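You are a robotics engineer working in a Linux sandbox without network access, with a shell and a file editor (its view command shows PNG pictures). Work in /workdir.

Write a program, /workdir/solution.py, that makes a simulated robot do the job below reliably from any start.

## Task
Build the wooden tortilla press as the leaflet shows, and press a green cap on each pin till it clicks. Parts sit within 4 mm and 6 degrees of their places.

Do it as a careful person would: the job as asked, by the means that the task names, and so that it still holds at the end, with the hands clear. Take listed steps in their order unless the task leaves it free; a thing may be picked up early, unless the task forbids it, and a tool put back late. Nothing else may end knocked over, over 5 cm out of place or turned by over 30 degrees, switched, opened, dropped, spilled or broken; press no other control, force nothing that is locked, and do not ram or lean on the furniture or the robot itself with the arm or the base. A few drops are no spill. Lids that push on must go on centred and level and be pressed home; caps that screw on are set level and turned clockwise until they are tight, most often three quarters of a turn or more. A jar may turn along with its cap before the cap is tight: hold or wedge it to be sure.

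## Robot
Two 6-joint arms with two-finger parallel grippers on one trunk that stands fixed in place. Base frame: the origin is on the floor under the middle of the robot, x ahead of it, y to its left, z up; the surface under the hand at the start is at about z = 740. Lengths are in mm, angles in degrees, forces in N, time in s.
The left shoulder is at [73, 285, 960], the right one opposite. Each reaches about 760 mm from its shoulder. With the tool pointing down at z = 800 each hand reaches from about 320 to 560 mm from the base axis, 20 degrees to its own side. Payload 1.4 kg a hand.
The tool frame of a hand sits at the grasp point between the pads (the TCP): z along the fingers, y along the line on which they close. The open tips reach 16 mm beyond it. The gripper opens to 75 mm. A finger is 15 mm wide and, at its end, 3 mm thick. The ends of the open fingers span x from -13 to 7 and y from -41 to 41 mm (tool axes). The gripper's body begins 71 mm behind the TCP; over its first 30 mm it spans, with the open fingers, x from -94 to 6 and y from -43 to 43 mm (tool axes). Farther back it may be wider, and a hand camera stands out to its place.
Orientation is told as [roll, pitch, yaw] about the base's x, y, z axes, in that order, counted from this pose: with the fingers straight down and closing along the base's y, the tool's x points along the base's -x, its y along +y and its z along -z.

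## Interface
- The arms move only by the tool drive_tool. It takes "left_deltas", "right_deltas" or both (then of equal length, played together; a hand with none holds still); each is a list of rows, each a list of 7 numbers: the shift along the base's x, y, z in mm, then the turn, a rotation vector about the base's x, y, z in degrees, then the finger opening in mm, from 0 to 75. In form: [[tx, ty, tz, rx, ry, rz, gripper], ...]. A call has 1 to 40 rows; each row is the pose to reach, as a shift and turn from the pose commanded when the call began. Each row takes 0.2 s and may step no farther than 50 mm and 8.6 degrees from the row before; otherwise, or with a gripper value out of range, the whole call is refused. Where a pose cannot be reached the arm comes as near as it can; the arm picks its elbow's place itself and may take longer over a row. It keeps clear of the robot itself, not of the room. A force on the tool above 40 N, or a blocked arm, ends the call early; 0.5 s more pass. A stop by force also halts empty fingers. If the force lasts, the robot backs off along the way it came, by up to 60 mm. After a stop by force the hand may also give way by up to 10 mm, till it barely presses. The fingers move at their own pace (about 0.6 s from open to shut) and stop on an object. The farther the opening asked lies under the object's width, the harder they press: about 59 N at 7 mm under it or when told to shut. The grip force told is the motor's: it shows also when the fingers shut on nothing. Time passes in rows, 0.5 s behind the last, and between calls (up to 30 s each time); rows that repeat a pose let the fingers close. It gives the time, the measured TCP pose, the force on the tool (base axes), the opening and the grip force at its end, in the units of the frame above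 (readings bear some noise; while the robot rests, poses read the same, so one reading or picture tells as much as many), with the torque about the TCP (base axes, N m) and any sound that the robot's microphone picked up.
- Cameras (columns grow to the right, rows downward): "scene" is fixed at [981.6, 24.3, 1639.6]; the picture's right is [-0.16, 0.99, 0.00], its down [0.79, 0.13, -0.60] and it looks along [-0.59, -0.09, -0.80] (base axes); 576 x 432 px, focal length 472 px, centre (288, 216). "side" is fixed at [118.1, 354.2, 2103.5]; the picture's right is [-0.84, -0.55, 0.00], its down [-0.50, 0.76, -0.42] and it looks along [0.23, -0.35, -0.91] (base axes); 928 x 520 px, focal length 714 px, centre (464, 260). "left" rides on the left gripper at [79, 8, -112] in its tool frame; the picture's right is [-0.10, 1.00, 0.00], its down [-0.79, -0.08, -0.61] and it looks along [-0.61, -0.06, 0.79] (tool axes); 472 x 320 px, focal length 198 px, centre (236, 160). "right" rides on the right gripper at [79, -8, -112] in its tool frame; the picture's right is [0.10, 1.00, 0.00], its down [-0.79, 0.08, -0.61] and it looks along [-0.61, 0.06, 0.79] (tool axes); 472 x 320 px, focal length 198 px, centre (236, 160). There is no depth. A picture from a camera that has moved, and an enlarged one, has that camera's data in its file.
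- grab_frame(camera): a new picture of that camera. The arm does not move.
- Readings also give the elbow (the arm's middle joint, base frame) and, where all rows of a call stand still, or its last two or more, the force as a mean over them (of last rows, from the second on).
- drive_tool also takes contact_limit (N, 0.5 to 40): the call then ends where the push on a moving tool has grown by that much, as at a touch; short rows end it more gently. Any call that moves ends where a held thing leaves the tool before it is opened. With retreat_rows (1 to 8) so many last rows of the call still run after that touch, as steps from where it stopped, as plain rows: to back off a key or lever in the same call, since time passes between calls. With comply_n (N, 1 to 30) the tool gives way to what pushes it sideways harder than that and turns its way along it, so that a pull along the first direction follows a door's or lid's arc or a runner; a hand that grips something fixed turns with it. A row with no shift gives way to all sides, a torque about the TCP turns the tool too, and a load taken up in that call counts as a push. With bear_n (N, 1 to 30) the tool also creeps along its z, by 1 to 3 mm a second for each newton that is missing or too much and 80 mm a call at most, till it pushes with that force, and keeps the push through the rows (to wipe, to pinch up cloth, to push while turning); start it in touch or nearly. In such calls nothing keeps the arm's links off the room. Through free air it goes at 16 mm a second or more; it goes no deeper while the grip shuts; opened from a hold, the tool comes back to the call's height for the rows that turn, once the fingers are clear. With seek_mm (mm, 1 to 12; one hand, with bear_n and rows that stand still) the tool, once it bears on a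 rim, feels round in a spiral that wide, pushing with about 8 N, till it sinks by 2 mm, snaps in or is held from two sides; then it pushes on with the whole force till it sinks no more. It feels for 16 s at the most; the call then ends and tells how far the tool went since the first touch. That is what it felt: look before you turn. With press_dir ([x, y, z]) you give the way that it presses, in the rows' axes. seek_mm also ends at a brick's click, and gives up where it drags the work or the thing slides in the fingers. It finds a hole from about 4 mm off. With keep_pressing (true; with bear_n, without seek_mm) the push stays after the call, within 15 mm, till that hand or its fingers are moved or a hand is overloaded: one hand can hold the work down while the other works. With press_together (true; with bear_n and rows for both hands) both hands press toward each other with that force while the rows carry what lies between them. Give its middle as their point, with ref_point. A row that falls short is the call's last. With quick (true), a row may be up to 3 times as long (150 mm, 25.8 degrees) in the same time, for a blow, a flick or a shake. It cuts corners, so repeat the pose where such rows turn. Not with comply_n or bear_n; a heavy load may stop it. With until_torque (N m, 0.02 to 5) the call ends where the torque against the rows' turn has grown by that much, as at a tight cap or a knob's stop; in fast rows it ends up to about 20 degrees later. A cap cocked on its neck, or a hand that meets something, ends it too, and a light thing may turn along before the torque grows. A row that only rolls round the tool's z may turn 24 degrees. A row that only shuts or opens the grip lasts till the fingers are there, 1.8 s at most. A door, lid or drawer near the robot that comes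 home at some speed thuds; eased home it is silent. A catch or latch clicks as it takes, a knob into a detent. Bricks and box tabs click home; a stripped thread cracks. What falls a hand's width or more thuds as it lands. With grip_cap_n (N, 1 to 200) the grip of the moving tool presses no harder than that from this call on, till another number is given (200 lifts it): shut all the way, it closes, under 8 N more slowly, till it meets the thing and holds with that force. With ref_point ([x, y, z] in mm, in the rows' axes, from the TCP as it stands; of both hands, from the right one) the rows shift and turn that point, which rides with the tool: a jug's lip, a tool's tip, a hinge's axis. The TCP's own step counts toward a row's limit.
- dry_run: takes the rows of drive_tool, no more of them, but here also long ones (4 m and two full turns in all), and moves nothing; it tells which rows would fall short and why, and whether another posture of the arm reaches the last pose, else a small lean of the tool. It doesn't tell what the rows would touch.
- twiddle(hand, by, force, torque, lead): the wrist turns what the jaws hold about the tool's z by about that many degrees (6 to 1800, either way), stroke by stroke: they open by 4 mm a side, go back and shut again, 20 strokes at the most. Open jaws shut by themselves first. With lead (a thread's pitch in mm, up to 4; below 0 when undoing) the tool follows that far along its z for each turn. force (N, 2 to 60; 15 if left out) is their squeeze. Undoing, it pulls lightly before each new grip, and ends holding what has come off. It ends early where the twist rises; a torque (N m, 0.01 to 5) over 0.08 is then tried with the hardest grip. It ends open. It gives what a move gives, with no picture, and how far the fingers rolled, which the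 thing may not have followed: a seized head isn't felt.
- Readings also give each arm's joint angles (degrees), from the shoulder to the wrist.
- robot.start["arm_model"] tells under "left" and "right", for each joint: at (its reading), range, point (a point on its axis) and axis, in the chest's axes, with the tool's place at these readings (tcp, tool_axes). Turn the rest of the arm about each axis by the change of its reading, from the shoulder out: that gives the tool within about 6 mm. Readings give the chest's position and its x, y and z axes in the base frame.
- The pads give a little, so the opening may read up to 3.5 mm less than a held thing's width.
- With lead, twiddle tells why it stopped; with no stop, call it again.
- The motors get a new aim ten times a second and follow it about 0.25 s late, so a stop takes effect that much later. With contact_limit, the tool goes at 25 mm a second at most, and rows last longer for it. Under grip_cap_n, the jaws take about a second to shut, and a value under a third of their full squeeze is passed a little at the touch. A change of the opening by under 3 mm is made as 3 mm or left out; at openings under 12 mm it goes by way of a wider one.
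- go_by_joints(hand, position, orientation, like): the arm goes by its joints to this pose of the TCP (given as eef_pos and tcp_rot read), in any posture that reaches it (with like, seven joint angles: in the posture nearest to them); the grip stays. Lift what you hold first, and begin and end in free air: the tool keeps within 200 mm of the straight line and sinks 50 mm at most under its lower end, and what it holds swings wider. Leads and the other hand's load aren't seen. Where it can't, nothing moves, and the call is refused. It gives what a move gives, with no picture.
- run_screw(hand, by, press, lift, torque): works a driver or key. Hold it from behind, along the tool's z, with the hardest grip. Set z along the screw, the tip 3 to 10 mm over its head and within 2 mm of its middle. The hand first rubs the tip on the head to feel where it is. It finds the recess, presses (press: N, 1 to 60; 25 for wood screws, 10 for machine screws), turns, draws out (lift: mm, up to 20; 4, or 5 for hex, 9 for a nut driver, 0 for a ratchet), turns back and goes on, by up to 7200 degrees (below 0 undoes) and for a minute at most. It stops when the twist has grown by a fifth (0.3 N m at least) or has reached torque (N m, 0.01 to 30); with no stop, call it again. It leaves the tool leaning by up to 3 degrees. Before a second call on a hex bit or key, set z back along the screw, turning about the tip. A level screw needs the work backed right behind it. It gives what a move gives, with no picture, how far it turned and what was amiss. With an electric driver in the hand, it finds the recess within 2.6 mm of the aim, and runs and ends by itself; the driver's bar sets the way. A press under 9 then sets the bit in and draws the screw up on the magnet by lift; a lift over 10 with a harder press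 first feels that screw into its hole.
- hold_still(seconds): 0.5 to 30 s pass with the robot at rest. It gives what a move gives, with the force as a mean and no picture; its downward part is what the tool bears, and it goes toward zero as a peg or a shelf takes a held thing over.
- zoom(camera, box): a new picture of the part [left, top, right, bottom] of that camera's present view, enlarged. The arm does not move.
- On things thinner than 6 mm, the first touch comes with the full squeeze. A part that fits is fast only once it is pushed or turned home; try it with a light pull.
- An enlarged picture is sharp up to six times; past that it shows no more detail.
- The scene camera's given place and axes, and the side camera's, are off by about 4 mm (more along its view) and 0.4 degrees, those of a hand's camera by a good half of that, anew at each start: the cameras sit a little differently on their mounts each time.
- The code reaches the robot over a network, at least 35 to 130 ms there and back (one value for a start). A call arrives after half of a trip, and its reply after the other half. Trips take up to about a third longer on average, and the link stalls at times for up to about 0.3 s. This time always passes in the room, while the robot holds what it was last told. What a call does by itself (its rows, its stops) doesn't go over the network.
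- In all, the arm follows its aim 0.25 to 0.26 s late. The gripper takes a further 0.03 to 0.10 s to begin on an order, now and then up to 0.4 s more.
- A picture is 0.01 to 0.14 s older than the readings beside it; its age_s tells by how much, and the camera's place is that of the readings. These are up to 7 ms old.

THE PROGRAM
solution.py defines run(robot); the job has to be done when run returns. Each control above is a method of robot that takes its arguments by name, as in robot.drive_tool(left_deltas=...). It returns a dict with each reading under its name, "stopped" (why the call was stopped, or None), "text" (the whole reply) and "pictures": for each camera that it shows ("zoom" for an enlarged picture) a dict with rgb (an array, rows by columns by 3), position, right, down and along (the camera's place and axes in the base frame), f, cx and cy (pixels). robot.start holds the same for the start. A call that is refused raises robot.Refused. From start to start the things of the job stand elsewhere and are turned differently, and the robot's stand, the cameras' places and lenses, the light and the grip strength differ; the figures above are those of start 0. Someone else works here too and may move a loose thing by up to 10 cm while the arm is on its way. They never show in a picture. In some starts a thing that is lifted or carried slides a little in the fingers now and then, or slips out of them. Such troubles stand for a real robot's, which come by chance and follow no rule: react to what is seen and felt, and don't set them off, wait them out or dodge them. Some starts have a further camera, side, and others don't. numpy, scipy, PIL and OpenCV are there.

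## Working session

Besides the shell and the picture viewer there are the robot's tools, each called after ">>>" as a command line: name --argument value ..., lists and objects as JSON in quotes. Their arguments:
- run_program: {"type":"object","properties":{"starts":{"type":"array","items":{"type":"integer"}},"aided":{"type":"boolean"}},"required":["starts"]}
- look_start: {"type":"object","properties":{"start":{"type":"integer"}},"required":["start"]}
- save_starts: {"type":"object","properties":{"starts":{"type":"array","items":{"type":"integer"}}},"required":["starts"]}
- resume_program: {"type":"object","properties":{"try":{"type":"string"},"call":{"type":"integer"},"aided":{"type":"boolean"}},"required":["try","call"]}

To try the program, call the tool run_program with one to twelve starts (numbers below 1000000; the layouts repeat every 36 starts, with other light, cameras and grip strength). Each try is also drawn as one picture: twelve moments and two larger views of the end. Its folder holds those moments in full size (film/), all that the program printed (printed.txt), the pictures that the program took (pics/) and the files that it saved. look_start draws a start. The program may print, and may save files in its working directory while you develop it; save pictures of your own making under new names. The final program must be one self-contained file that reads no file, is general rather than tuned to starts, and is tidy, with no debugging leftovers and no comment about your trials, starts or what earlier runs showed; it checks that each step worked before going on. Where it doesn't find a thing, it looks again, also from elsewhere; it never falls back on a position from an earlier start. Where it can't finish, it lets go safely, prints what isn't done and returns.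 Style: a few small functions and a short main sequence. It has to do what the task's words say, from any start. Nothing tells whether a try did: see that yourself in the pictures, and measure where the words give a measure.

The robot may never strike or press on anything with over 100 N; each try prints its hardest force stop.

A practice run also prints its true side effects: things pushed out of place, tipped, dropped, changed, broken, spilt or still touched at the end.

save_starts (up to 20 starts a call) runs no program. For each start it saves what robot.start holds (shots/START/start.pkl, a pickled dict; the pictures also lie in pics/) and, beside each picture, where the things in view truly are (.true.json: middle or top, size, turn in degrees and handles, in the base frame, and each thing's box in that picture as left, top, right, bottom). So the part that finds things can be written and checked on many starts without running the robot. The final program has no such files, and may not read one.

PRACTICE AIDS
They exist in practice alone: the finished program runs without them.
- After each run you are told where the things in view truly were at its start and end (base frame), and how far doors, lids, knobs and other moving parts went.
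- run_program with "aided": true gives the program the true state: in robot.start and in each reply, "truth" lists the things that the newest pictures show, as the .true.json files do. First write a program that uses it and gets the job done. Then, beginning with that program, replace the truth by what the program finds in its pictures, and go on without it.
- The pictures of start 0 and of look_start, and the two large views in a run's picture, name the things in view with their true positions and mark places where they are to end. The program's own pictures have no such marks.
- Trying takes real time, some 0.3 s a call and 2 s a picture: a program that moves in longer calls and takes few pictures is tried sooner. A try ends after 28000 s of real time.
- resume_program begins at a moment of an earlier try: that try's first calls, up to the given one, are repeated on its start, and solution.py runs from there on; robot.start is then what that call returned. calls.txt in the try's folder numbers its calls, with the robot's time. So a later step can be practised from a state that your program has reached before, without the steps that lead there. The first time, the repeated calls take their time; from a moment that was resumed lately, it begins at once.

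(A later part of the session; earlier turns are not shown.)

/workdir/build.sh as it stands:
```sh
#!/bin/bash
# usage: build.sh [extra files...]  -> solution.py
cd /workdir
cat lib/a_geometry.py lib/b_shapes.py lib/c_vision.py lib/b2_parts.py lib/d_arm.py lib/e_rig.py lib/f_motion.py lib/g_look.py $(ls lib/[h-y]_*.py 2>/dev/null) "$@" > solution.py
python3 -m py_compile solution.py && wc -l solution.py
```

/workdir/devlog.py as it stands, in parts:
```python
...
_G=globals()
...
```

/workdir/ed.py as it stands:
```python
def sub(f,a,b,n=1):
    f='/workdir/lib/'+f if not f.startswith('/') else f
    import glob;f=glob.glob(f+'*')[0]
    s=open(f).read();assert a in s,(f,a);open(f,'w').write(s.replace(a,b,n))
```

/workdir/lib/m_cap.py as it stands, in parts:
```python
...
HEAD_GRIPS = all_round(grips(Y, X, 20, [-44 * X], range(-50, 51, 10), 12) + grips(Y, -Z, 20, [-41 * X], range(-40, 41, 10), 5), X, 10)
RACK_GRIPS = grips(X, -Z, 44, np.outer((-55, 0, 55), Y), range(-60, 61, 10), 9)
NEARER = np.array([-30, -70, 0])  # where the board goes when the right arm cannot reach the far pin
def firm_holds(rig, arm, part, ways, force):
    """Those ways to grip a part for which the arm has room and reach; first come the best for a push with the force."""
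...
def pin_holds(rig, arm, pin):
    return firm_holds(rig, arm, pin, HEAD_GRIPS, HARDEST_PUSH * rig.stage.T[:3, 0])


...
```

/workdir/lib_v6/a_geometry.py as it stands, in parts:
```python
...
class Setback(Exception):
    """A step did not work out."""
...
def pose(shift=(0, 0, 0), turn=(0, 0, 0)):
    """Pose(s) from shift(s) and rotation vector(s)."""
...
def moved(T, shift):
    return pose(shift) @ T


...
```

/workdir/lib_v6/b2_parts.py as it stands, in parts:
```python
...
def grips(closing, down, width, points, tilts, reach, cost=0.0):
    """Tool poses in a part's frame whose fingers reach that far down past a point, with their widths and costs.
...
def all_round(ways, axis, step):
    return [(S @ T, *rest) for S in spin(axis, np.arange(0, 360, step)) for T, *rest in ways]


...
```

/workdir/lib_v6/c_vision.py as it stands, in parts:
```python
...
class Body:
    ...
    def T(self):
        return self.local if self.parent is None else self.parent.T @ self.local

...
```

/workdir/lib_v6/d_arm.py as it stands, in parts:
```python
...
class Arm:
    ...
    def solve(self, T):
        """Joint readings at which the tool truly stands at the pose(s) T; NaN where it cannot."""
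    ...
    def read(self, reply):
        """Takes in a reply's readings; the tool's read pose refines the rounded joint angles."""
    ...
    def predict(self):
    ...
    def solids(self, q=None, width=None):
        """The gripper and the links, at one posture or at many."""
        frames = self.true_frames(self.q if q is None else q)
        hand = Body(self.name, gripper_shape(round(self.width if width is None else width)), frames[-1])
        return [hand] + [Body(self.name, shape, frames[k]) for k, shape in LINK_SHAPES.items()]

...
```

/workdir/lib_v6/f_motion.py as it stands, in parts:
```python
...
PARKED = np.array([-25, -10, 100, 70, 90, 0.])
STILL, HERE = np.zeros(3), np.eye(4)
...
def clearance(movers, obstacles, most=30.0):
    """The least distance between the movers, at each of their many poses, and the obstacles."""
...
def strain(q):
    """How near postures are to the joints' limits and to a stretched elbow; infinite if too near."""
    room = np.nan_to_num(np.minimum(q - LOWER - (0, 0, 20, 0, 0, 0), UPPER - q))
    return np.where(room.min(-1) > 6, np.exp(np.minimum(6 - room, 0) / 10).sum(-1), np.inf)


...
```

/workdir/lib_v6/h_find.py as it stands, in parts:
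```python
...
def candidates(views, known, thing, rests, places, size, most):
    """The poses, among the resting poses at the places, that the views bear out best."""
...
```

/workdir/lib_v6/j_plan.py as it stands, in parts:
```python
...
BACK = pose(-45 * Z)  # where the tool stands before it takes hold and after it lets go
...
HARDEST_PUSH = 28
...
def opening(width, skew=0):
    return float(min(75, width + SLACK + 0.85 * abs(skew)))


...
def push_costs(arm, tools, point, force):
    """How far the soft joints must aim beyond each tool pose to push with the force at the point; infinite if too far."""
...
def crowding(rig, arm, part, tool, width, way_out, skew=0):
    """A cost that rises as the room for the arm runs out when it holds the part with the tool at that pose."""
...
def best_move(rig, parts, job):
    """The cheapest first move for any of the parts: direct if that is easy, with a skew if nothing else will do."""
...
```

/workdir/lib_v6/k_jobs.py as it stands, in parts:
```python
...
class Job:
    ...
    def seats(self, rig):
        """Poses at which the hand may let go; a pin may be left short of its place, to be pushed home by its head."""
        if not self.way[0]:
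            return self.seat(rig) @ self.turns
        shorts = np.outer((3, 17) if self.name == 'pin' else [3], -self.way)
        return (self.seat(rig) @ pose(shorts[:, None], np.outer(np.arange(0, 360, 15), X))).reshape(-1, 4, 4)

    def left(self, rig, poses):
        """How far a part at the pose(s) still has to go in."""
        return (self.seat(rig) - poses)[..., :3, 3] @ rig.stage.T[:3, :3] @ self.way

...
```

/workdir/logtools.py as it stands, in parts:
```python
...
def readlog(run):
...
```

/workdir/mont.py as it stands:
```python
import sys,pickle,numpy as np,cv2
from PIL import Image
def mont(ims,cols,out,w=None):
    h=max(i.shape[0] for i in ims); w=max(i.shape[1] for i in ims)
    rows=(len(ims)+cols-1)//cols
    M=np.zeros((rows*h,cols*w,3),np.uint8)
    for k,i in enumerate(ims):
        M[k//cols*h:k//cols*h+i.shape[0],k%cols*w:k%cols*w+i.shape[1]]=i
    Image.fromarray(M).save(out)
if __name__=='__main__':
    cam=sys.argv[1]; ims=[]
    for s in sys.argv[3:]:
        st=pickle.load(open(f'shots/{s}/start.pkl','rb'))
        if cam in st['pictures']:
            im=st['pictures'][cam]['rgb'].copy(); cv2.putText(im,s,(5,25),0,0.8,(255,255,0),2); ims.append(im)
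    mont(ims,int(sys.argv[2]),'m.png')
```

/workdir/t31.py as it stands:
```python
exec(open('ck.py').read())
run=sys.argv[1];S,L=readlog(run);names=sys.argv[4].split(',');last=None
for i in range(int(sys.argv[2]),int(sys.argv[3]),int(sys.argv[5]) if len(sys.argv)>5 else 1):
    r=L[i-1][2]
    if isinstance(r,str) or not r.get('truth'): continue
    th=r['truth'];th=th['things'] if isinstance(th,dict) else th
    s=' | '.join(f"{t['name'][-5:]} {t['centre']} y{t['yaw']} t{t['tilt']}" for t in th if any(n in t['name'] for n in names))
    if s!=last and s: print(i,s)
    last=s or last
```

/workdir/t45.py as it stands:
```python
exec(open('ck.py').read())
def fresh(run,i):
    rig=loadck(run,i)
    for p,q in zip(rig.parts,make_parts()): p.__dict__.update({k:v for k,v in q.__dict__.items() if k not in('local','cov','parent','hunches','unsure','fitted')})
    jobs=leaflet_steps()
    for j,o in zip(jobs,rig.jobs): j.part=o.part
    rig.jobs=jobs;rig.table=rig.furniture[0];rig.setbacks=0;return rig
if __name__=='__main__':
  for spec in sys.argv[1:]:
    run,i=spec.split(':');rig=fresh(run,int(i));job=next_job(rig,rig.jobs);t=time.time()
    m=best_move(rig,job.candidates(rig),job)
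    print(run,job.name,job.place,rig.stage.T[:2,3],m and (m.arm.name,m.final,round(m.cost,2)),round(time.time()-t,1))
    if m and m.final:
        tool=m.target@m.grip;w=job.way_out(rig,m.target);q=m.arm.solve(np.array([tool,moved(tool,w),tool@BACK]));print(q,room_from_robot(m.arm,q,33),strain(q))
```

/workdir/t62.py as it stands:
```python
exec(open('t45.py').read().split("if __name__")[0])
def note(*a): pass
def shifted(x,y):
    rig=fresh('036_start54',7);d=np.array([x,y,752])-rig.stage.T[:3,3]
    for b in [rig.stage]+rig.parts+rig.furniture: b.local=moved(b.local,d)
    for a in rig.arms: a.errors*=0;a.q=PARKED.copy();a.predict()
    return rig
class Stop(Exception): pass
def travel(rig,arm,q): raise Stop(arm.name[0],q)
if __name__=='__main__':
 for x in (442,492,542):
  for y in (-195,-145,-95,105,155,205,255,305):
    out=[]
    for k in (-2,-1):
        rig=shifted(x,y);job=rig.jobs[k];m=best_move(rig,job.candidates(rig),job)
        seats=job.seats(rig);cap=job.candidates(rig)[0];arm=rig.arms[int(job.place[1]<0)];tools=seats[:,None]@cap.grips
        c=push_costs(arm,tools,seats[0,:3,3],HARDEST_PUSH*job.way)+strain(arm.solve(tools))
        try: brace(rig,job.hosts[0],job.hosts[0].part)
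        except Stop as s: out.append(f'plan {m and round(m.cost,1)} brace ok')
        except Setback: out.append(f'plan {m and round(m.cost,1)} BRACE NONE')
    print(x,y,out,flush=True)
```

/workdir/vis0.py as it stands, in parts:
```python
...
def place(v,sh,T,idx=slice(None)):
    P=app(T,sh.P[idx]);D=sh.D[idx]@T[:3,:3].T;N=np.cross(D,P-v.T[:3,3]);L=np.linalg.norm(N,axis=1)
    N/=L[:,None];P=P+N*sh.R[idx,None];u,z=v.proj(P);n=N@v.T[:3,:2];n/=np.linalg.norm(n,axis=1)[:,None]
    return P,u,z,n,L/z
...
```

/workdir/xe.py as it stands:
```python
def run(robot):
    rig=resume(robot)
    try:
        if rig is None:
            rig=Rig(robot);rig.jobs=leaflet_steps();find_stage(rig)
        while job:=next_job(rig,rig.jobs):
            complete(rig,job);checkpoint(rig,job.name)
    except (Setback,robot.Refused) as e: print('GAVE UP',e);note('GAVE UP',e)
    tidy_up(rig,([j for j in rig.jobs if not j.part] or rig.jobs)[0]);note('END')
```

```bash
cd /workdir && cut -c1-200 runs/042_start54/notes.txt | sed -E 's/ +/ /g' | head -120
```

```text
431 JOB cap (40.2, 112, 61.3) 0
438 width 35.7 [ 1. -0.5 -0.1 0.2 0.1 -0.1]
441 board [-1.5 -1.7 -0. 0. -0. -0.2] [-3. -6.9 0. ] (np.float64(0.8759313224655383), 1241)
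441 slide 10 76.16 [ 5.5 0.4 -2.6 0.2 0.5 0.5]
444 board [-3. -3.6 -0. 0. -0. -0.5] [-1.5 -3.3 0. ] (np.float64(0.8754050331441737), 1233)
444 slide 12 74.02 [ 6.2 0. -3. 0.3 0.5 0.4]
447 board [-5.4 -9.1 -0. 0. -0. -0.8] [-2.9 -6.6 0. ] (np.float64(0.8707281939481103), 1231)
447 slide 14 71.63 [ 6.2 0.5 -2.9 0.1 0.7 0.6]
450 board [ -7.9 -13.3 -0. 0. -0. -1.2] [-2.4 -5.5 0. ] (np.float64(0.8588567502823498), 1238)
450 slide 14 65.68 [ 6.2 0.3 -2.9 -0.1 0.8 0.6]
453 board [-10.1 -18.8 -0. 0. -0. -1.6] [-3. -6.8 0. ] (np.float64(0.8637904925574466), 1222)
453 slide 14 60.84 [ 6.5 0.4 -3.1 -0. 0.8 0.6]
456 board [-12.3 -23.8 -0. 0. -0. -2. ] [-2.6 -6. 0. ] (np.float64(0.8540797484738585), 1224)
456 slide 14 54.91 [ 6.5 0.4 -3.2 -0. 0.8 0.6]
459 board [-14.4 -29.3 -0. 0. -0. -2.3] [-2.8 -6.4 0. ] (np.float64(0.8508522100510534), 1215)
459 slide 14 49.42 [ 6.4 0.5 -3.1 -0.1 0.8 0.6]
462 board [-16.1 -32.6 -0. 0. -0. -2.6] [-1.9 -4.2 0. ] (np.float64(0.8380958055547887), 1226)
462 slide 14 43.53 [ 6.5 0.5 -3.3 -0.1 0.8 0.6]
465 board [-18.6 -38.2 -0. 0. -0. -3. ] [-2.8 -6.4 0. ] (np.float64(0.8386932991117031), 1232)
465 slide 14 39.87 [ 6.3 0.4 -3.1 -0.1 0.8 0.6]
468 board [-21.9 -46.4 -0. 0. -0. -3.5] [-4.1 -9.3 0. ] (np.float64(0.8109053808991807), 1236)
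468 slide 14 33.69 [ 6.2 0.5 -2.8 -0.2 0.8 0.6]
471 board [-24.4 -51.6 -0. 0. -0. -3.9] [-2.8 -6.5 0. ] (np.float64(0.7926362947708729), 1222)
471 slide 14 24.87 [ 6.3 0.5 -3.1 -0.1 0.8 0.5]
474 board [-26.6 -56.4 -0. 0. -0. -4.3] [-2.5 -5.6 0. ] (np.float64(0.7802363585097911), 1243)
474 slide 14 19.14 [ 5.9 0.4 -3.3 -0.1 0.7 0.5]
477 board [-29.5 -63.5 -0. 0. 0. -4.8] [-3.4 -7.8 0. ] (np.float64(0.7682014820326789), 1243)
477 slide 14 13.86 [ 5.7 0.3 -2.9 -0.3 0.7 0.5]
480 board [-31.6 -67.6 -0. 0. 0. -5.1] [-2.3 -5.2 0. ] (np.float64(0.7589037758395656), 1254)
480 slide 14 6.18 [ 5.9 0.7 -2.9 -0.2 0.8 0.6]
485 board [-31.6 -67.6 -0. 0. -0. -5.1] [0. 0. 0.] (np.float64(0.7688713200346117), 1299)
485 plan cap 7.27 0 [(0, 0, 3), (4, 0, 3)] 18
485 plan cap 7.22 0 [(0, 0, 3), (4, 0, 3)] 18
490 confirm cap 0.87 297 [-1.1 0.4 -0.6 0.5 0.1 -0.5] [0.1 0.2 0.2 0.6 0.4 0.3]
497 arrive [-0.5 -0.6 1.2 1.1 0.5 0. ]
498 width 19.6
502 confirm cap 0.87 271 [ 0.1 -0.2 -1.3 -0.3 0.1 -0.1] [0.1 0. 0.2 0.5 0.4 0.3]
502 plan cap 10.74 0 [(0, 0, 224), (238, 0, 224), (238, 0, 12), (22, 0, 12)] 20
506 confirm cap 0.87 255 [-0.2 0. 0.3 -0. 0.2 0.1] [0.2 0.1 0.3 0.6 0.4 0.3]
514 confirm cap 0.87 318 [-0.3 -0.3 -0.3 0.4 0.7 -0.1] [0.1 0.1 0.2 0.6 0.4 0.3]
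514 plan cap 7.16 0 [(0, 0, 12), (22, 0, 12)] 18
518 confirm cap 0.89 258 [-0.3 0.1 -0.1 -0.4 0.6 -0.3] [0.2 0.1 0.2 0.6 0.4 0.4]
519 arrive [ 0.4 1. -0.6 -0.2 -0.1 0. ]
520 width 19.4
524 confirm cap 0.88 229 [ 0.6 -0.1 0.6 -0.2 0.6 -0. ] [0.3 0. 0.2 0.5 0.4 0.3]
524 plan cap 7.07 0 [(0, 0, 224), (22, 0, 224)] 4
525 SETBACK no way to back the pin
525 JOB cap (40.2, 112, 61.3) 1
528 confirm cap 0.7 58 [ 4.6 -0.2 -0.6 -0.4 -5.9 -0.2] [0.6 1.2 1.1 1.2 0.8 0.6]
528 again cap 0.83 67 [ 1.4 -0.6 -0.3 1.7 -0.8 -0. ] [0.7 0.6 0.6 0.7 0.6 0.5 0.5 0. 0. 0.6 0.6 0. 0. 0.4 0.8]
528 plan cap 8.16 0 [(0, 0, 224), (22, 0, 224)] 8
529 SETBACK no way to back the pin
529 JOB cap (40.2, 112, 61.3) 2
532 confirm cap 0.68 62 [ 2.4 0.2 0.2 -0.4 -2.7 1.3] [0.8 1.6 1.5 1.2 0.8 0.7]
532 again cap 0.9 34 [ 5.1 -0.9 5.8 -0.4 -29.8 -1. ] [0.7 0. 0. 0.9 0.9 0. 0. 0.6 0.7 0.9 0.6 0.9]
532 plan cap 6.77 0 [(0, 0, 224), (4, 0, 224)] 2
533 SETBACK no way to back the pin
533 JOB cap (40.2, 112, 61.3) 3
537 confirm cap 0.56 310 [-0.8 1.4 -2.8 -1.1 5.4 0.5] [0.2 0.1 0.3 0.7 0.5 0.4]
537 again cap 0.86 323 [-7.7 1.2 -2.7 -1.3 29.9 0.6] [0.6 0.5 0.3 0.4 0.4 0.5 0.5 0.9 0.5 0.8 0.5 0.5]
537 plan cap 8.07 0 [(0, 0, 224), (22, 0, 224)] 8
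538 SETBACK no way to back the pin
538 JOB cap (40.2, 112, 61.3) 4
541 confirm cap 0.89 64 [-0.2 -0.2 0.5 0.2 -0.2 1.1] [0.7 1.2 1.1 1. 0.7 0.6]
541 plan cap 7.26 0 [(0, 0, 224), (22, 0, 224)] 5
542 SETBACK no way to back the pin
542 JOB cap (40.2, 112, 61.3) 5
545 confirm cap 0.67 43 [ 3. -0.1 0.3 0.7 -4.9 -0.6] [0.9 1.6 1.6 1.4 1. 0.8]
545 again cap 0.0 0 [ 7.7 -1. 1.5 -6.1 -30.2 -2.6] [0.7 0. 0.7 0.7 0.5 0.7 0.5 0. 0.5 0.5 0.6 0.5 0.5 0.4 0.5 0.6 0. 0.6 0.4 0. 0.5 0.5 0.4 0.5 0.6 0. 0.6 0.5 0.6 0.5 0.6 0.5 0.6 0.4 0.6
545 plan cap 7.26 0 [(0, 0, 224), (22, 0, 224)] 5
546 SETBACK no way to back the pin
546 JOB cap (40.2, 112, 61.3) 6
549 confirm cap 0.69 50 [ 3. -0.5 0.7 1.7 -4.2 -1.4] [0.7 1.6 1.7 1.3 0.9 0.8]
549 again cap 0.89 45 [ 8.4 -0.5 0.7 1.9 -29.9 -0.9] [0.7 0.7 0.6 0.7 0.6 0. 0.8 0.6 0.7 0. 0.6 0.8]
549 plan cap 10.64 0 [(0, 0, 224), (118, 0, 224), (118, 0, 12), (22, 0, 12)] 8
552 confirm cap 0.25 174 [-0.4 0.6 -8.8 -1.4 27.7 -0.2] [1.3 0.1 0.7 1.2 0.8 0.8]
552 again cap 0.89 177 [-8.5 0.8 4.4 -2.5 31.1 0.8] [0.3 0.4 0.3 0.4 0.4 0.5 0.4 0.4 0.4 0.5 0.5 0.5 0.3 0.4 0.5 0.9]
560 confirm cap 0.88 301 [ 0.3 -0.7 -0.5 0. 1.1 -0.1] [0.1 0.2 0.1 0.5 0.4 0.3]
560 plan cap 7.2 0 [(0, 0, 12), (22, 0, 12)] 4
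564 confirm cap 0.88 292 [0.3 0.4 0.3 0.1 0.2 0.1] [0.1 0.2 0.1 0.5 0.4 0.3]
566 arrive [-0.8 -1.2 0.5 0.1 0.1 -0.2]
567 width 19.4
571 confirm cap 0.88 252 [-0.4 -0.1 0.3 0.2 -0. -0.2] [0.3 0. 0.2 0.5 0.4 0.3]
571 plan cap 6.55 0 [(0, 0, 224), (22, 0, 224)] 4
572 SETBACK no way to back the pin
572 JOB cap (40.2, 112, 61.3) 7
575 confirm cap 0.63 69 [ 3.7 -0.5 -0.6 0.3 1.5 -1.1] [0.7 1.2 1. 1.1 0.7 0.7]
575 again cap 0.68 49 [ 2.3 -0.8 5.7 -9.6 -45.4 11.2] [0.6 0.5 0.6 0.4 0.5 0. 0. 0.5 0.5 0.5 0.5 0.6 0.5 0.6 0.5 0.4 0.4 0.5 0.5 0.5 0.4 0.7 0.5 0.5 0.6 0.7 0.6 0. 0. 0.5 0.6 0.7 0.5 0.4 0
575 SETBACK no way to take the cap
575 JOB cap (40.2, 112, 61.3) 8
578 confirm cap 0.69 32 [ 1.2 -0.2 1. -2.1 -9.7 -0.9] [0.4 1.8 1.5 1.6 1.5 1.1]
578 again cap 0.74 25 [16.8 1. -0.3 -4.3 -3.9 -0.5] [0.7 0.5 0. 0.7 0.6 0.5 0.6 0. 0.6 0.6 0.6 0.7 0.6 0.6 0.4 0.7 0.7 0.7 0.6 0.6 0.4 0. 0.6 0.7 0.4 0.5 0.7 0.7 0.5 0.6 0.4 0.6 0. 0.5 0.6 0.5
578 SETBACK no way to take the cap
578 JOB cap (40.2, 112, 61.3) 9
581 confirm cap 0.69 27 [-0.5 0.8 1.8 -1.5 -5.8 0.1] [1.4 0.3 4.1 1.8 4.7 1.8]
581 again cap 0.69 27 [-0.4 0.3 -1.2 1.2 21.8 3.6] [0.7 0.4 0.6 0.5 0.6 0.7 0. 0.4 0. 0.6 0.4 0.7 0.6 0. 0.6 0.5 0.5 0.6 0.5 0.4 0. 0. 0. 0. 0.5 0. 0. 0. 0.7 0.6 0. 0. 0. 0.6 0.5 0.6
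581 SETBACK no way to take the cap
581 GAVE UP the cap could not be fitted
589 width 35.7 [ 0.6 -0. -0.5 -0.2 -0.2 0.3]
592 board [-31.5 -67.9 -0. 0. -0. -5.1] [1.2 2.6 0. ] (np.float64(0.7652967342481449), 1242)
592 slide 10 74.58 [-2.1 -0.4 1.3 -0.3 -0.3 0. ]
595 board [-31.4 -67.8 0. 0. -0. -5.1] [0.2 0.4 0. ] (np.float64(0.7674270612860555), 1243)
595 slide 12 74.85 [-2.4 -0.7 1.4 -0.3 -0.3 -0. ]
598 board [-27.7 -56.5 0. 0. -0. -4.4] [ 5.5 11.5 0. ] (np.float64(0.751064809776312), 1201)
598 slide 14 74.76 [-2.2 -0.1 0.4 0.5 -0.7 -0.5]
601 board [-24.4 -46.6 0. 0. -0. -3.8] [ 5.2 10.9 0. ] (np.float64(0.776481187079238), 1191)
601 slide 14 62.91 [-2.1 0. 0.6 0.5 -0.7 -0.5]
604 board [-21.2 -37.1 0. 0. -0. -3.3] [ 5.3 11.2 0. ] (np.float64(0.8143803037192113), 1180)
604 slide 14 52.51 [-2.6 -0.5 1.2 0.5 -0.8 -0.6]
607 board [-18.3 -28.3 0. 0. -0. -2.8] [4.7 9.9 0. ] (np.float64(0.8352703569769717), 1181)
607 slide 14 42.58 [-2.9 -0.5 1.3 0.5 -0.8 -0.6]
610 board [-15.4 -19.7 0. 0. -0. -2.2] [4.6 9.7 0. ] (np.float64(0.842639406050483), 1184)
610 slide 14 33.4 [-2.8 -0.3 1.6 0.5 -0.9 -0.5]
613 board [-12.5 -10.9 0. 0. -0. -1.7] [ 4.8 10. 0. ] (np.float64(0.8520912457832254), 1174)
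613 slide 14 24.36 [-2.9 -0.3 1.8 0.5 -0.9 -0.6]
616 board [-10.1 -3.5 0. 0. -0. -1.2] [4. 8.4 0. ] (np.float64(0.8576954719203878), 1179)
616 slide 14 15.16 [-2.8 -0.4 2. 0.4 -0.9 -0.5]
619 board [-9.9 -3.2 0. 0. -0. -1.2] [0.4 0.9 0. ] (np.float64(0.8653048018153255), 1202)
619 slide 14 7.43 [-3.1 -0.6 2.4 0. -0.6 -0.3]
622 board [-7.5 8. 0. 0. -0. -0.6] [ 5.5 11.5 0. ] (np.float64(0.8571831866817631), 1190)
```

View /workdir/runs/042_start54/film.png

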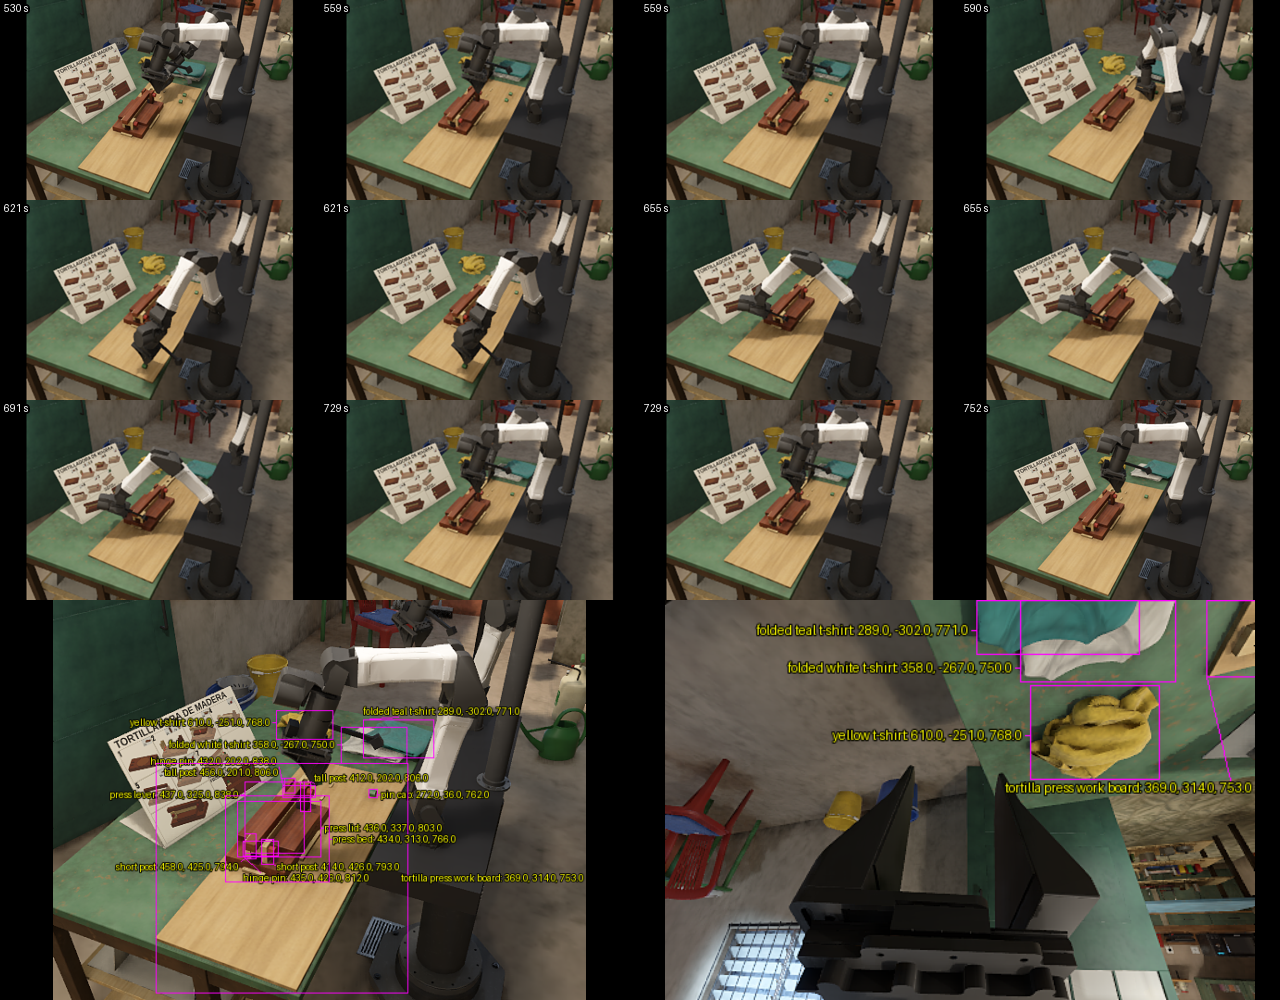

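```bash
cd /workdir && python3 t31.py 042_start54 1 197 'teal' | head -20; python3 t31.py 036_start54 1 450 'teal' | head; cat ck.py; sed -n 1,200p runs/042_start54/calls.txt | sed -n '1,3p'
```

```text
1 shirt [363.0, -268.0, 771.0] y-89.0 t0
17 shirt [356.0, -272.0, 771.0] y-89.0 t0
20 shirt [350.0, -275.0, 771.0] y-90.0 t0
23 shirt [344.0, -279.0, 771.0] y-91.0 t0
26 shirt [337.0, -282.0, 771.0] y-93.0 t0
29 shirt [333.0, -284.0, 771.0] y-93.0 t0
32 shirt [326.0, -287.0, 771.0] y-95.0 t0
35 shirt [316.0, -292.0, 771.0] y-97.0 t0
38 shirt [309.0, -294.0, 771.0] y-98.0 t0
41 shirt [303.0, -296.0, 771.0] y-99.0 t0
44 shirt [295.0, -299.0, 771.0] y-101.0 t0
47 shirt [289.0, -301.0, 771.0] y-102.0 t0
52 shirt [289.0, -301.0, 771.0] y-103.0 t0
157 shirt [289.0, -302.0, 771.0] y-102.0 t0
1 shirt [363.0, -268.0, 771.0] y-89.0 t0
exec(open('load.py').read())
import gzip
_G=globals()
class _U(pickle.Unpickler):
    def persistent_load(s,n): return _G.get(n)
def loadck(run,i=-1):
    fs=sorted(glob.glob(folder(run)+'/ck_*.pkl'),key=lambda f:float(f.split('ck_')[1].split('_')[0]));return _U(gzip.open(fs[i])).load()
def commanded(rig,arm,k):
    D=np.array(k[arm.name+'_deltas']);C=arm.ideal_tool(arm.aim);return pose(C[:3,3]+D[:,:3])@pose(turn=D[:,3:6])@pose(turn=rotvec(C))
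1 3.7 s drive_tool
2 3.8 s grab_frame
3 3.8 s grab_frame
```

```bash
cd /workdir && cat pics.py; python3 pics.py 042_start54 3 9 10 18 19 48 49
```

```text
import sys
from logtools import *
from mont import mont
# usage: pics.py run cols call...   montage of the pictures of these calls
s,L=readlog(sys.argv[1]);ims=[]
for a in sys.argv[3:]:
    lo,hi=(a.split('-')*2)[:2]
    for i in range(int(lo),int(hi)+1):
        r=L[i-1][2]
        for k,p in ({} if isinstance(r,str) else r.get('pictures') or {}).items():
            im=cv2.imread(p['file'])[...,::-1];im=cv2.resize(im,(400,int(400*im.shape[0]/im.shape[1]))).copy();cv2.putText(im,f'{i} {L[i-1][1].get("camera")}',(4,18),0,.6,(255,255,0),2);ims.append(im)
mont(ims,int(sys.argv[2]),'m.png')
```

View /workdir/m.png

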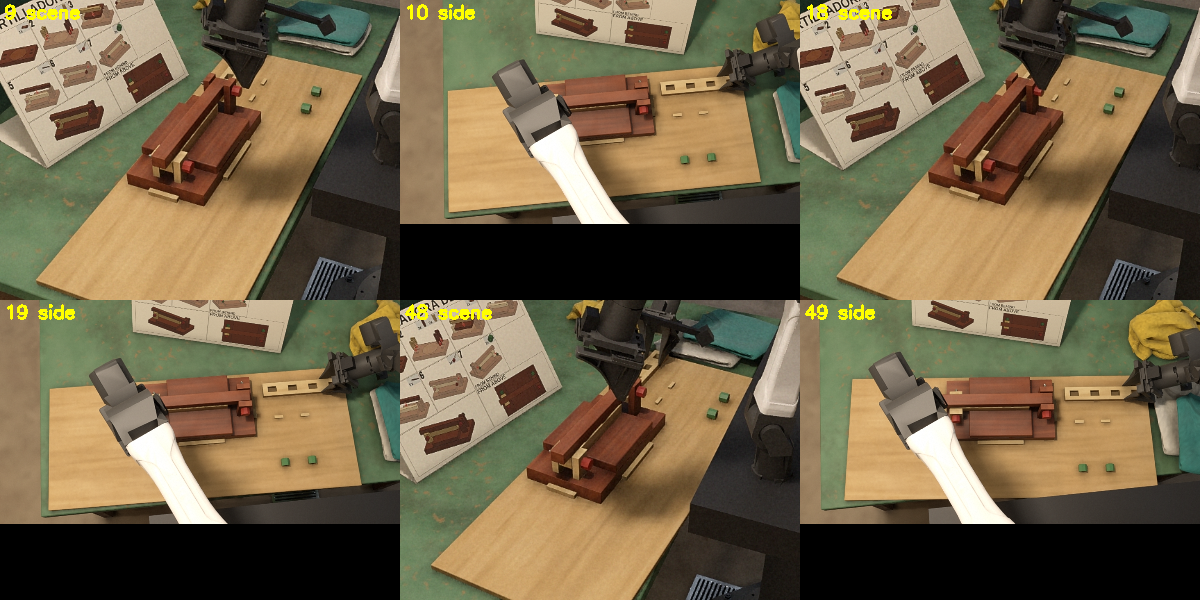

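```bash
cd /workdir && cat > t65.py <<'E'
exec(open('t62.py').read().rsplit('if __name__',1)[0])
def slid(dx,dy,yaw):
    rig=fresh('036_start54',7);before=rig.stage.T;rig.stage.local=before@pose((dx,dy,0),(0,0,yaw))
    for p in rig.parts:
        if p.name!='leaflet': p.local=rig.stage.T@inv(before)@p.local
    for a in rig.arms: a.q=PARKED.copy();a.predict()
    return rig
if __name__=='__main__':
 for d in ((-31.6,-67.6,-5.1),(-30,-70,0),(0,-72,-1.5),(-45,-70,-7),(-45,-70,0)):
    rig=slid(*d);pin=rig.jobs[5].part;arm=rig.right
    for name,ways in (('now',HEAD_GRIPS),('rich',all_round(grips(Y, -Z, 20, [-41 * X], range(-50, 51, 5), 3),X,5))):
        holds=np.array([w[0] for w in ways]);tools=pin.T@holds
        pc=push_costs(arm, tools, pin.T[:3, 3], HARDEST_PUSH * rig.stage.T[:3,0]);s1=strain(arm.solve(tools));costs=pc+s1+strain(arm.solve(tools @ BACK));out=[]
        for k in np.argsort(costs)[:np.isfinite(costs).sum()]:
            c=crowding(rig, arm, pin, tools[k], 20, STILL)
            if c<3.6: out.append((round(float(c),2),round(float(costs[k]),1),tools[k][:3,2].round(2).tolist(),round(arm.solve(tools[k])[2])))
        print(d,name,np.isfinite(s1).sum(),np.isfinite(costs).sum(),sorted(out)[:2])
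 print(rig.right.errors.round(1))
E
python3 t65.py
```

```text
(-31.6, -67.6, -5.1) now 98 98 [(1.11, 5.8, [0.7, 0.49, -0.53], 33)]
(-31.6, -67.6, -5.1) rich 263 263 [(0.55, 7.0, [0.08, 0.77, -0.63], 33), (0.67, 6.5, [0.16, 0.76, -0.63], 38)]
(-30, -70, 0) now 134 130 [(0.57, 6.8, [0.18, 0.7, -0.69], 35), (0.94, 5.7, [0.51, 0.62, -0.6], 38)]
(-30, -70, 0) rich 307 290 [(0.41, 7.5, [0.1, 0.71, -0.69], 30), (0.47, 5.6, [0.65, 0.5, -0.57], 34)]
(0, -72, -1.5) now 100 100 [(1.11, 5.8, [0.66, 0.53, -0.53], 32)]
(0, -72, -1.5) rich 232 232 [(0.67, 7.6, [0.12, 0.77, -0.63], 29), (0.74, 5.5, [0.73, 0.48, -0.49], 36)]
(-45, -70, -7) now 107 106 []
(-45, -70, -7) rich 291 287 [(0.51, 6.7, [0.27, 0.68, -0.69], 28), (0.55, 6.4, [0.1, 0.77, -0.63], 40)]
(-45, -70, 0) now 147 139 [(0.36, 7.7, [0.01, 0.72, -0.7], 29), (0.57, 6.4, [0.18, 0.7, -0.69], 42)]
(-45, -70, 0) rich 335 303 [(0.35, 7.6, [0.01, 0.72, -0.7], 31), (0.41, 6.8, [0.1, 0.71, -0.69], 38)]
[ -0.5  -0.2   0.5  -1.4  -0.7   0.1   0.    0.1  -0.    0.    0.    0.    0.    0.1  -0.    0.2   0.7   0.   -0.1  -0.1  -0.1   0.   -0.1  -0.  -13.5  -6.7  -1.2  -0.2  -1.1  -0.2   3.    0.5   2.5
   0.4   0.2   0.1]
```

```bash
cd /workdir && cat > t66.py <<'E'
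exec(open('t65.py').read().rsplit('if __name__',1)[0])
S,L=readlog('042_start54')
for call in (525,529,538,572):
  for d in ((-31.6,-67.6,-5.1),(-30,-70,0),(0,-72,-1.5)):
    rig=slid(*d);pin=rig.jobs[5].part;arm=rig.right
    rig.left.q=np.delete(L[call-432][2]['left_joint angles'],2);rig.left.width=20;rig.left.predict()
    ref=slid(-31.6,-67.6,-5.1);rig.left.q=rig.left.solve(rig.stage.T@inv(ref.stage.T)@rig.left.tool);rig.left.predict()
    out=[]
    for ways in (HEAD_GRIPS,all_round(grips(Y, -Z, 20, [-41 * X], range(-50, 51, 5), 3),X,5)):
        rig.setbacks=2
        for hold in firm_holds(rig,arm,pin,ways,28*rig.stage.T[:3,0]):
            q=arm.solve(pin.T@hold@np.array([HERE,BACK]));out.append((round(float(crowding(rig,arm,pin,pin.T@hold,20,STILL)),2),round(float(clearance(arm.solids(q,33),rig.left.solids()).min()))))
    print(call,d,rig.left.q.round(),rig.left.tool[:3,2].round(2),out)
E
python3 t66.py
```

```text
525 (-31.6, -67.6, -5.1) [-24.  42.  97.  26.  40. -10.] [ 0.44 -0.65 -0.62] [(1.11, 11), (0.74, 10), (1.13, 11), (0.86, 14), (0.67, 15), (0.55, 16)]
525 (-30, -70, 0) [-25.  38. 104.  18.  41.  -4.] [ 0.5  -0.61 -0.62] [(1.11, 11), (0.94, 11), (0.57, 11), (1.13, 11), (0.47, 8), (0.89, 11), (0.68, 11), (0.56, 9), (0.86, 14), (0.58, 11), (0.67, 15), (0.51, 12), (0.55, 16), (0.41, 13)]
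525 (0, -72, -1.5) [-22.  44.  94.  22.  41.  -3.] [ 0.48 -0.62 -0.62] [(1.11, 11), (0.74, 10), (1.13, 11), (0.86, 14), (0.67, 15)]
529 (-31.6, -67.6, -5.1) [-24.  44.  96.  28.  39. -11.] [ 0.44 -0.67 -0.61] [(1.11, 13), (0.74, 12), (1.13, 13), (0.86, 16), (0.67, 17), (0.55, 18)]
529 (-30, -70, 0) [-26.  40. 103.  19.  40.  -5.] [ 0.49 -0.62 -0.61] [(1.11, 13), (0.94, 13), (0.57, 14), (1.13, 13), (0.47, 11), (0.89, 13), (0.68, 13), (0.56, 12), (0.86, 16), (0.58, 13), (0.67, 17), (0.51, 14), (0.55, 18), (0.41, 15)]
529 (0, -72, -1.5) [-23.  45.  93.  23.  40.  -4.] [ 0.48 -0.64 -0.61] [(1.11, 13), (0.74, 12), (1.13, 13), (0.86, 16), (0.67, 17)]
538 (-31.6, -67.6, -5.1) [-24.  42.  96.  28.  41. -10.] [ 0.44 -0.64 -0.63] [(1.11, 13), (0.74, 12), (1.13, 13), (0.86, 17), (0.67, 18), (0.55, 19)]
538 (-30, -70, 0) [-25.  39. 104.  19.  42.  -4.] [ 0.49 -0.6  -0.63] [(1.11, 13), (0.94, 13), (0.57, 12), (1.13, 13), (0.47, 11), (0.89, 13), (0.68, 11), (0.56, 12), (0.86, 17), (0.58, 11), (0.67, 18), (0.51, 14), (0.55, 19), (0.41, 15)]
538 (0, -72, -1.5) [-23.  44.  94.  23.  42.  -3.] [ 0.48 -0.61 -0.63] [(1.11, 13), (0.74, 12), (1.13, 13), (0.86, 17), (0.67, 18)]
572 (-31.6, -67.6, -5.1) [-24.  43.  95.  28.  40. -11.] [ 0.44 -0.65 -0.62] [(1.11, 12), (0.74, 11), (1.13, 12), (0.86, 16), (0.67, 16), (0.55, 18)]
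572 (-30, -70, 0) [-25.  39. 102.  20.  41.  -5.] [ 0.5  -0.61 -0.62] [(1.11, 12), (0.94, 12), (0.57, 14), (1.13, 12), (0.47, 9), (0.89, 12), (0.68, 14), (0.56, 10), (0.86, 16), (0.58, 14), (0.67, 16), (0.51, 14), (0.55, 18), (0.41, 14)]
572 (0, -72, -1.5) [-23.  45.  92.  23.  41.  -3.] [ 0.48 -0.63 -0.62] [(1.11, 12), (0.74, 11), (1.13, 12), (0.86, 16), (0.67, 16)]
```

```bash
cd /workdir && python3 - <<'E'
from ed import sub
sub('m_c', """HEAD_GRIPS = all_round(grips(Y, X, 20, [-44 * X], range(-50, 51, 10), 12) + grips(Y, -Z, 20, [-41 * X], range(-40, 41, 10), 5), X, 10)
""", """DEEP_GRIPS = grips(Y, X, 20, [-44 * X], range(-50, 51, 10), 12) + grips(Y, -Z, 20, [-41 * X], range(-40, 41, 10), 5)
HEAD_GRIPS = all_round(DEEP_GRIPS, X, 10), all_round(grips(Y, -Z, 20, [-41 * X], range(-50, 51, 5), 3), X, 5)
""")
sub('m_c', """    return firm_holds(rig, arm, pin, HEAD_GRIPS, HARDEST_PUSH * rig.stage.T[:3, 0])
""", """    for ways in HEAD_GRIPS:
        yield from firm_holds(rig, arm, pin, ways, HARDEST_PUSH * rig.stage.T[:3, 0])
""")
sub('m_c', """    if (hold := next(firm_holds(rig, arm, rack, RACK_GRIPS, HARDEST_PUSH * way), None)) is None:
        raise Setback('no way to take the board')
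""", """    for hold in firm_holds(rig, arm, rack, RACK_GRIPS, HARDEST_PUSH * way):
        postures = arm.solve(moved(rack.T @ hold, np.outer((0, 40, 80, 110), way)))
        if np.isfinite(strain(postures)).all() and clearance(arm.solids(postures, 44), [rig.laundry]).min() > 25:
            break
    else:
        raise Setback('no way to take the board')
""")
sub('m_c', """def brace(rig""", """def make_room(rig, job):
    \"\"\"Notes where the hand can be that backs a cap's pin, after sliding the board nearer if there is no such place.\"\"\"
    arm, pin = rig.arms[job.place[1] > 0], job.hosts[0].part
    if arm is rig.right and next(pin_holds(rig, arm, pin), None) is None:
        slide_board(rig, NEARER)
    if not (holds := list(itertools.islice(pin_holds(rig, arm, pin), 15))):
        raise Setback('no way to back the pin')
    job.helpers = arm.solids(arm.solve(pin.T @ holds), opening(20))


def brace(rig""")
sub('n_m', """    if job.name == 'cap' and job.place[1] > 0 and next(pin_holds(rig, rig.right, job.hosts[0].part), None) is None:
        slide_board(rig, NEARER)
""", """    if job.name == 'cap':
        make_room(rig, job)
""")
sub('k_j', """    part: Part = None
""", """    helpers: tuple = ()  # the other arm's solids, at each of the postures in which it can help
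    part: Part = None
""")
sub('j_p', """                                              skew * (at == 0)) - 0.5
""", """                                              skew * (at == 0)) - 0.5
            if job.helpers and is_seat[at]:
                room = clearance(job.helpers, rig.arms[side].solids(rig.arms[side].solve(tools[at, grip]), widths[grip])).max()
                costs[at, side, grip] += 30 - room
""")
E
./build.sh xe.py devlog.py
cat > t67.py <<'E'
exec(open('t65.py').read().rsplit('if __name__',1)[0])
def slide_board(*a): print('SLIDE')
def report(tag,rig,job):
    out=[]
    for use in (0,1):
        t=time.time()
        try: make_room(rig,job)
        except Setback as e: out.append(str(e));continue
        helpers=job.helpers
        if not use: job.helpers=()
        last=[]
        _G['note']=lambda *a:last.append(a) if a[0]=='plan' else None
        m=best_move(rig,job.candidates(rig),job)
        if m is None: out.append(None);continue
        ch=min(last,key=lambda a:abs(a[2]-m.cost))[4];at,side,g=ch[-1];arm=rig.arms[side];tool=job.seats(rig)[at-1]@m.part.grips[g]
        out.append(f'cost {m.cost:.1f} n{len(ch)} room {clearance(helpers,arm.solids(arm.solve(tool),20),60).max():.0f} ({len(helpers[0].local)}) t{time.time()-t:.0f}')
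    print(tag,rig.stage.T[:2,3].round(),out,flush=True)
if sys.argv[1]=='slid':
  for d in ((-31.6,-67.6,-5.1),(-30,-70,0),(0,-72,-1.5)):
    rig=slid(*d)
    for k in (-2,-1): report(d,rig,rig.jobs[k])
else:
  for x,y in eval(sys.argv[1]):
    for k in (-2,-1): rig=shifted(x,y);report(k,rig,rig.jobs[k])
E
(python3 t67.py slid; python3 t67.py "[(442,y) for y in (-45,55,155,205,255)]") > /tmp/a.txt 2>&1 & python3 t67.py "[(492,y) for y in (-145,-45,55,155,205)]+[(542,y) for y in (-95,5,55,105,155)]" > /tmp/b.txt 2>&1; wait; cat /tmp/a.txt /tmp/b.txt
```

```text
1937 solution.py
(-31.6, -67.6, -5.1) [406. 228.] ['cost 7.2 n2 room -17 (2) t4', 'cost 11.8 n4 room 30 (2) t6']
(-31.6, -67.6, -5.1) [406. 228.] ['cost 7.2 n2 room 40 (15) t1', 'cost 7.2 n2 room 40 (15) t1']
(-30, -70, 0) [408. 225.] ['cost 11.3 n4 room 41 (9) t5', 'cost 11.3 n4 room 41 (9) t5']
(-30, -70, 0) [408. 225.] ['cost 7.1 n2 room 30 (15) t1', 'cost 7.1 n2 room 30 (15) t1']
(0, -72, -1.5) [438. 223.] ['cost 11.4 n4 room 40 (1) t6', 'cost 11.4 n4 room 40 (1) t6']
(0, -72, -1.5) [438. 223.] ['cost 7.1 n2 room 9 (15) t0', 'cost 24.6 n2 room 12 (15) t5']
-2 [442. -45.] ['cost 11.0 n4 room 42 (15) t2', 'cost 11.0 n4 room 42 (15) t2']
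-1 [442. -45.] ['cost 6.6 n2 room 46 (15) t0', 'cost 6.6 n2 room 46 (15) t0']
-2 [442.  55.] ['cost 11.1 n4 room 23 (15) t2', 'cost 11.2 n4 room 54 (15) t2']
-1 [442.  55.] ['cost 6.6 n2 room 37 (15) t0', 'cost 6.6 n2 room 37 (15) t0']
-2 [442. 155.] ['cost 10.8 n4 room 35 (15) t3', 'cost 10.8 n4 room 35 (15) t3']
-1 [442. 155.] ['cost 7.0 n2 room 25 (15) t0', 'cost 7.0 n2 room 30 (15) t0']
-2 [442. 205.] ['cost 11.0 n4 room 47 (15) t6', 'cost 11.0 n4 room 47 (15) t6']
-1 [442. 205.] ['cost 7.1 n2 room 32 (15) t0', 'cost 7.1 n2 room 32 (15) t0']
SLIDE
SLIDE
-2 [442. 255.] ['no way to back the pin', 'no way to back the pin']
-1 [442. 255.] ['cost 7.4 n2 room 9 (15) t0', 'cost 24.9 n2 room 12 (15) t5']
-2 [ 492. -145.] ['cost 11.6 n4 room -7 (15) t1', 'cost 45.1 n4 room -3 (15) t2']
-1 [ 492. -145.] ['cost 6.4 n2 room 41 (15) t1', 'cost 6.4 n2 room 41 (15) t1']
-2 [492. -45.] ['cost 11.2 n4 room 5 (15) t2', 'cost 17.4 n4 room 24 (15) t3']
-1 [492. -45.] ['cost 6.5 n2 room 32 (15) t1', 'cost 6.5 n2 room 32 (15) t1']
-2 [492.  55.] ['cost 7.6 n2 room 25 (15) t1', 'cost 12.2 n2 room 25 (15) t3']
-1 [492.  55.] ['cost 6.8 n2 room 25 (15) t0', 'cost 7.1 n2 room 30 (15) t1']
-2 [492. 155.] ['cost 6.8 n2 room 36 (15) t2', 'cost 6.8 n2 room 36 (15) t2']
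-1 [492. 155.] ['cost 7.2 n2 room 8 (15) t0', 'cost 21.4 n2 room 16 (15) t3']
-2 [492. 205.] ['cost 7.7 n2 room -7 (3) t4', 'cost 25.1 n2 room 12 (3) t6']
-1 [492. 205.] ['cost 7.4 n2 room 0 (15) t0', 'cost 23.6 n2 room 14 (15) t3']
-2 [542. -95.] ['cost 11.4 n4 room -1 (15) t1', 'cost 42.5 n4 room -1 (15) t2']
-1 [542. -95.] ['cost 6.6 n2 room 38 (15) t1', 'cost 6.6 n2 room 38 (15) t1']
-2 [542.   5.] ['cost 11.0 n4 room 23 (15) t2', 'cost 16.0 n4 room 25 (15) t3']
-1 [542.   5.] ['cost 6.6 n2 room 12 (15) t0', 'cost 24.0 n2 room 12 (15) t3']
-2 [542.  55.] ['cost 8.0 n2 room 1 (15) t2', 'cost 15.5 n4 room 25 (15) t4']
-1 [542.  55.] ['cost 6.8 n2 room 12 (15) t0', 'cost 24.2 n2 room 12 (15) t3']
-2 [542. 105.] ['cost 7.5 n2 room 34 (15) t2', 'cost 7.5 n2 room 34 (15) t2']
-1 [542. 105.] ['cost 6.9 n2 room 24 (15) t0', 'cost 12.9 n2 room 24 (15) t3']
-2 [542. 155.] ['cost 7.3 n2 room 15 (6) t4', 'cost 21.5 n2 room 15 (6) t5']
-1 [542. 155.] ['cost 7.2 n2 room 4 (15) t0', 'cost 32.7 n2 room 4 (15) t3']
```

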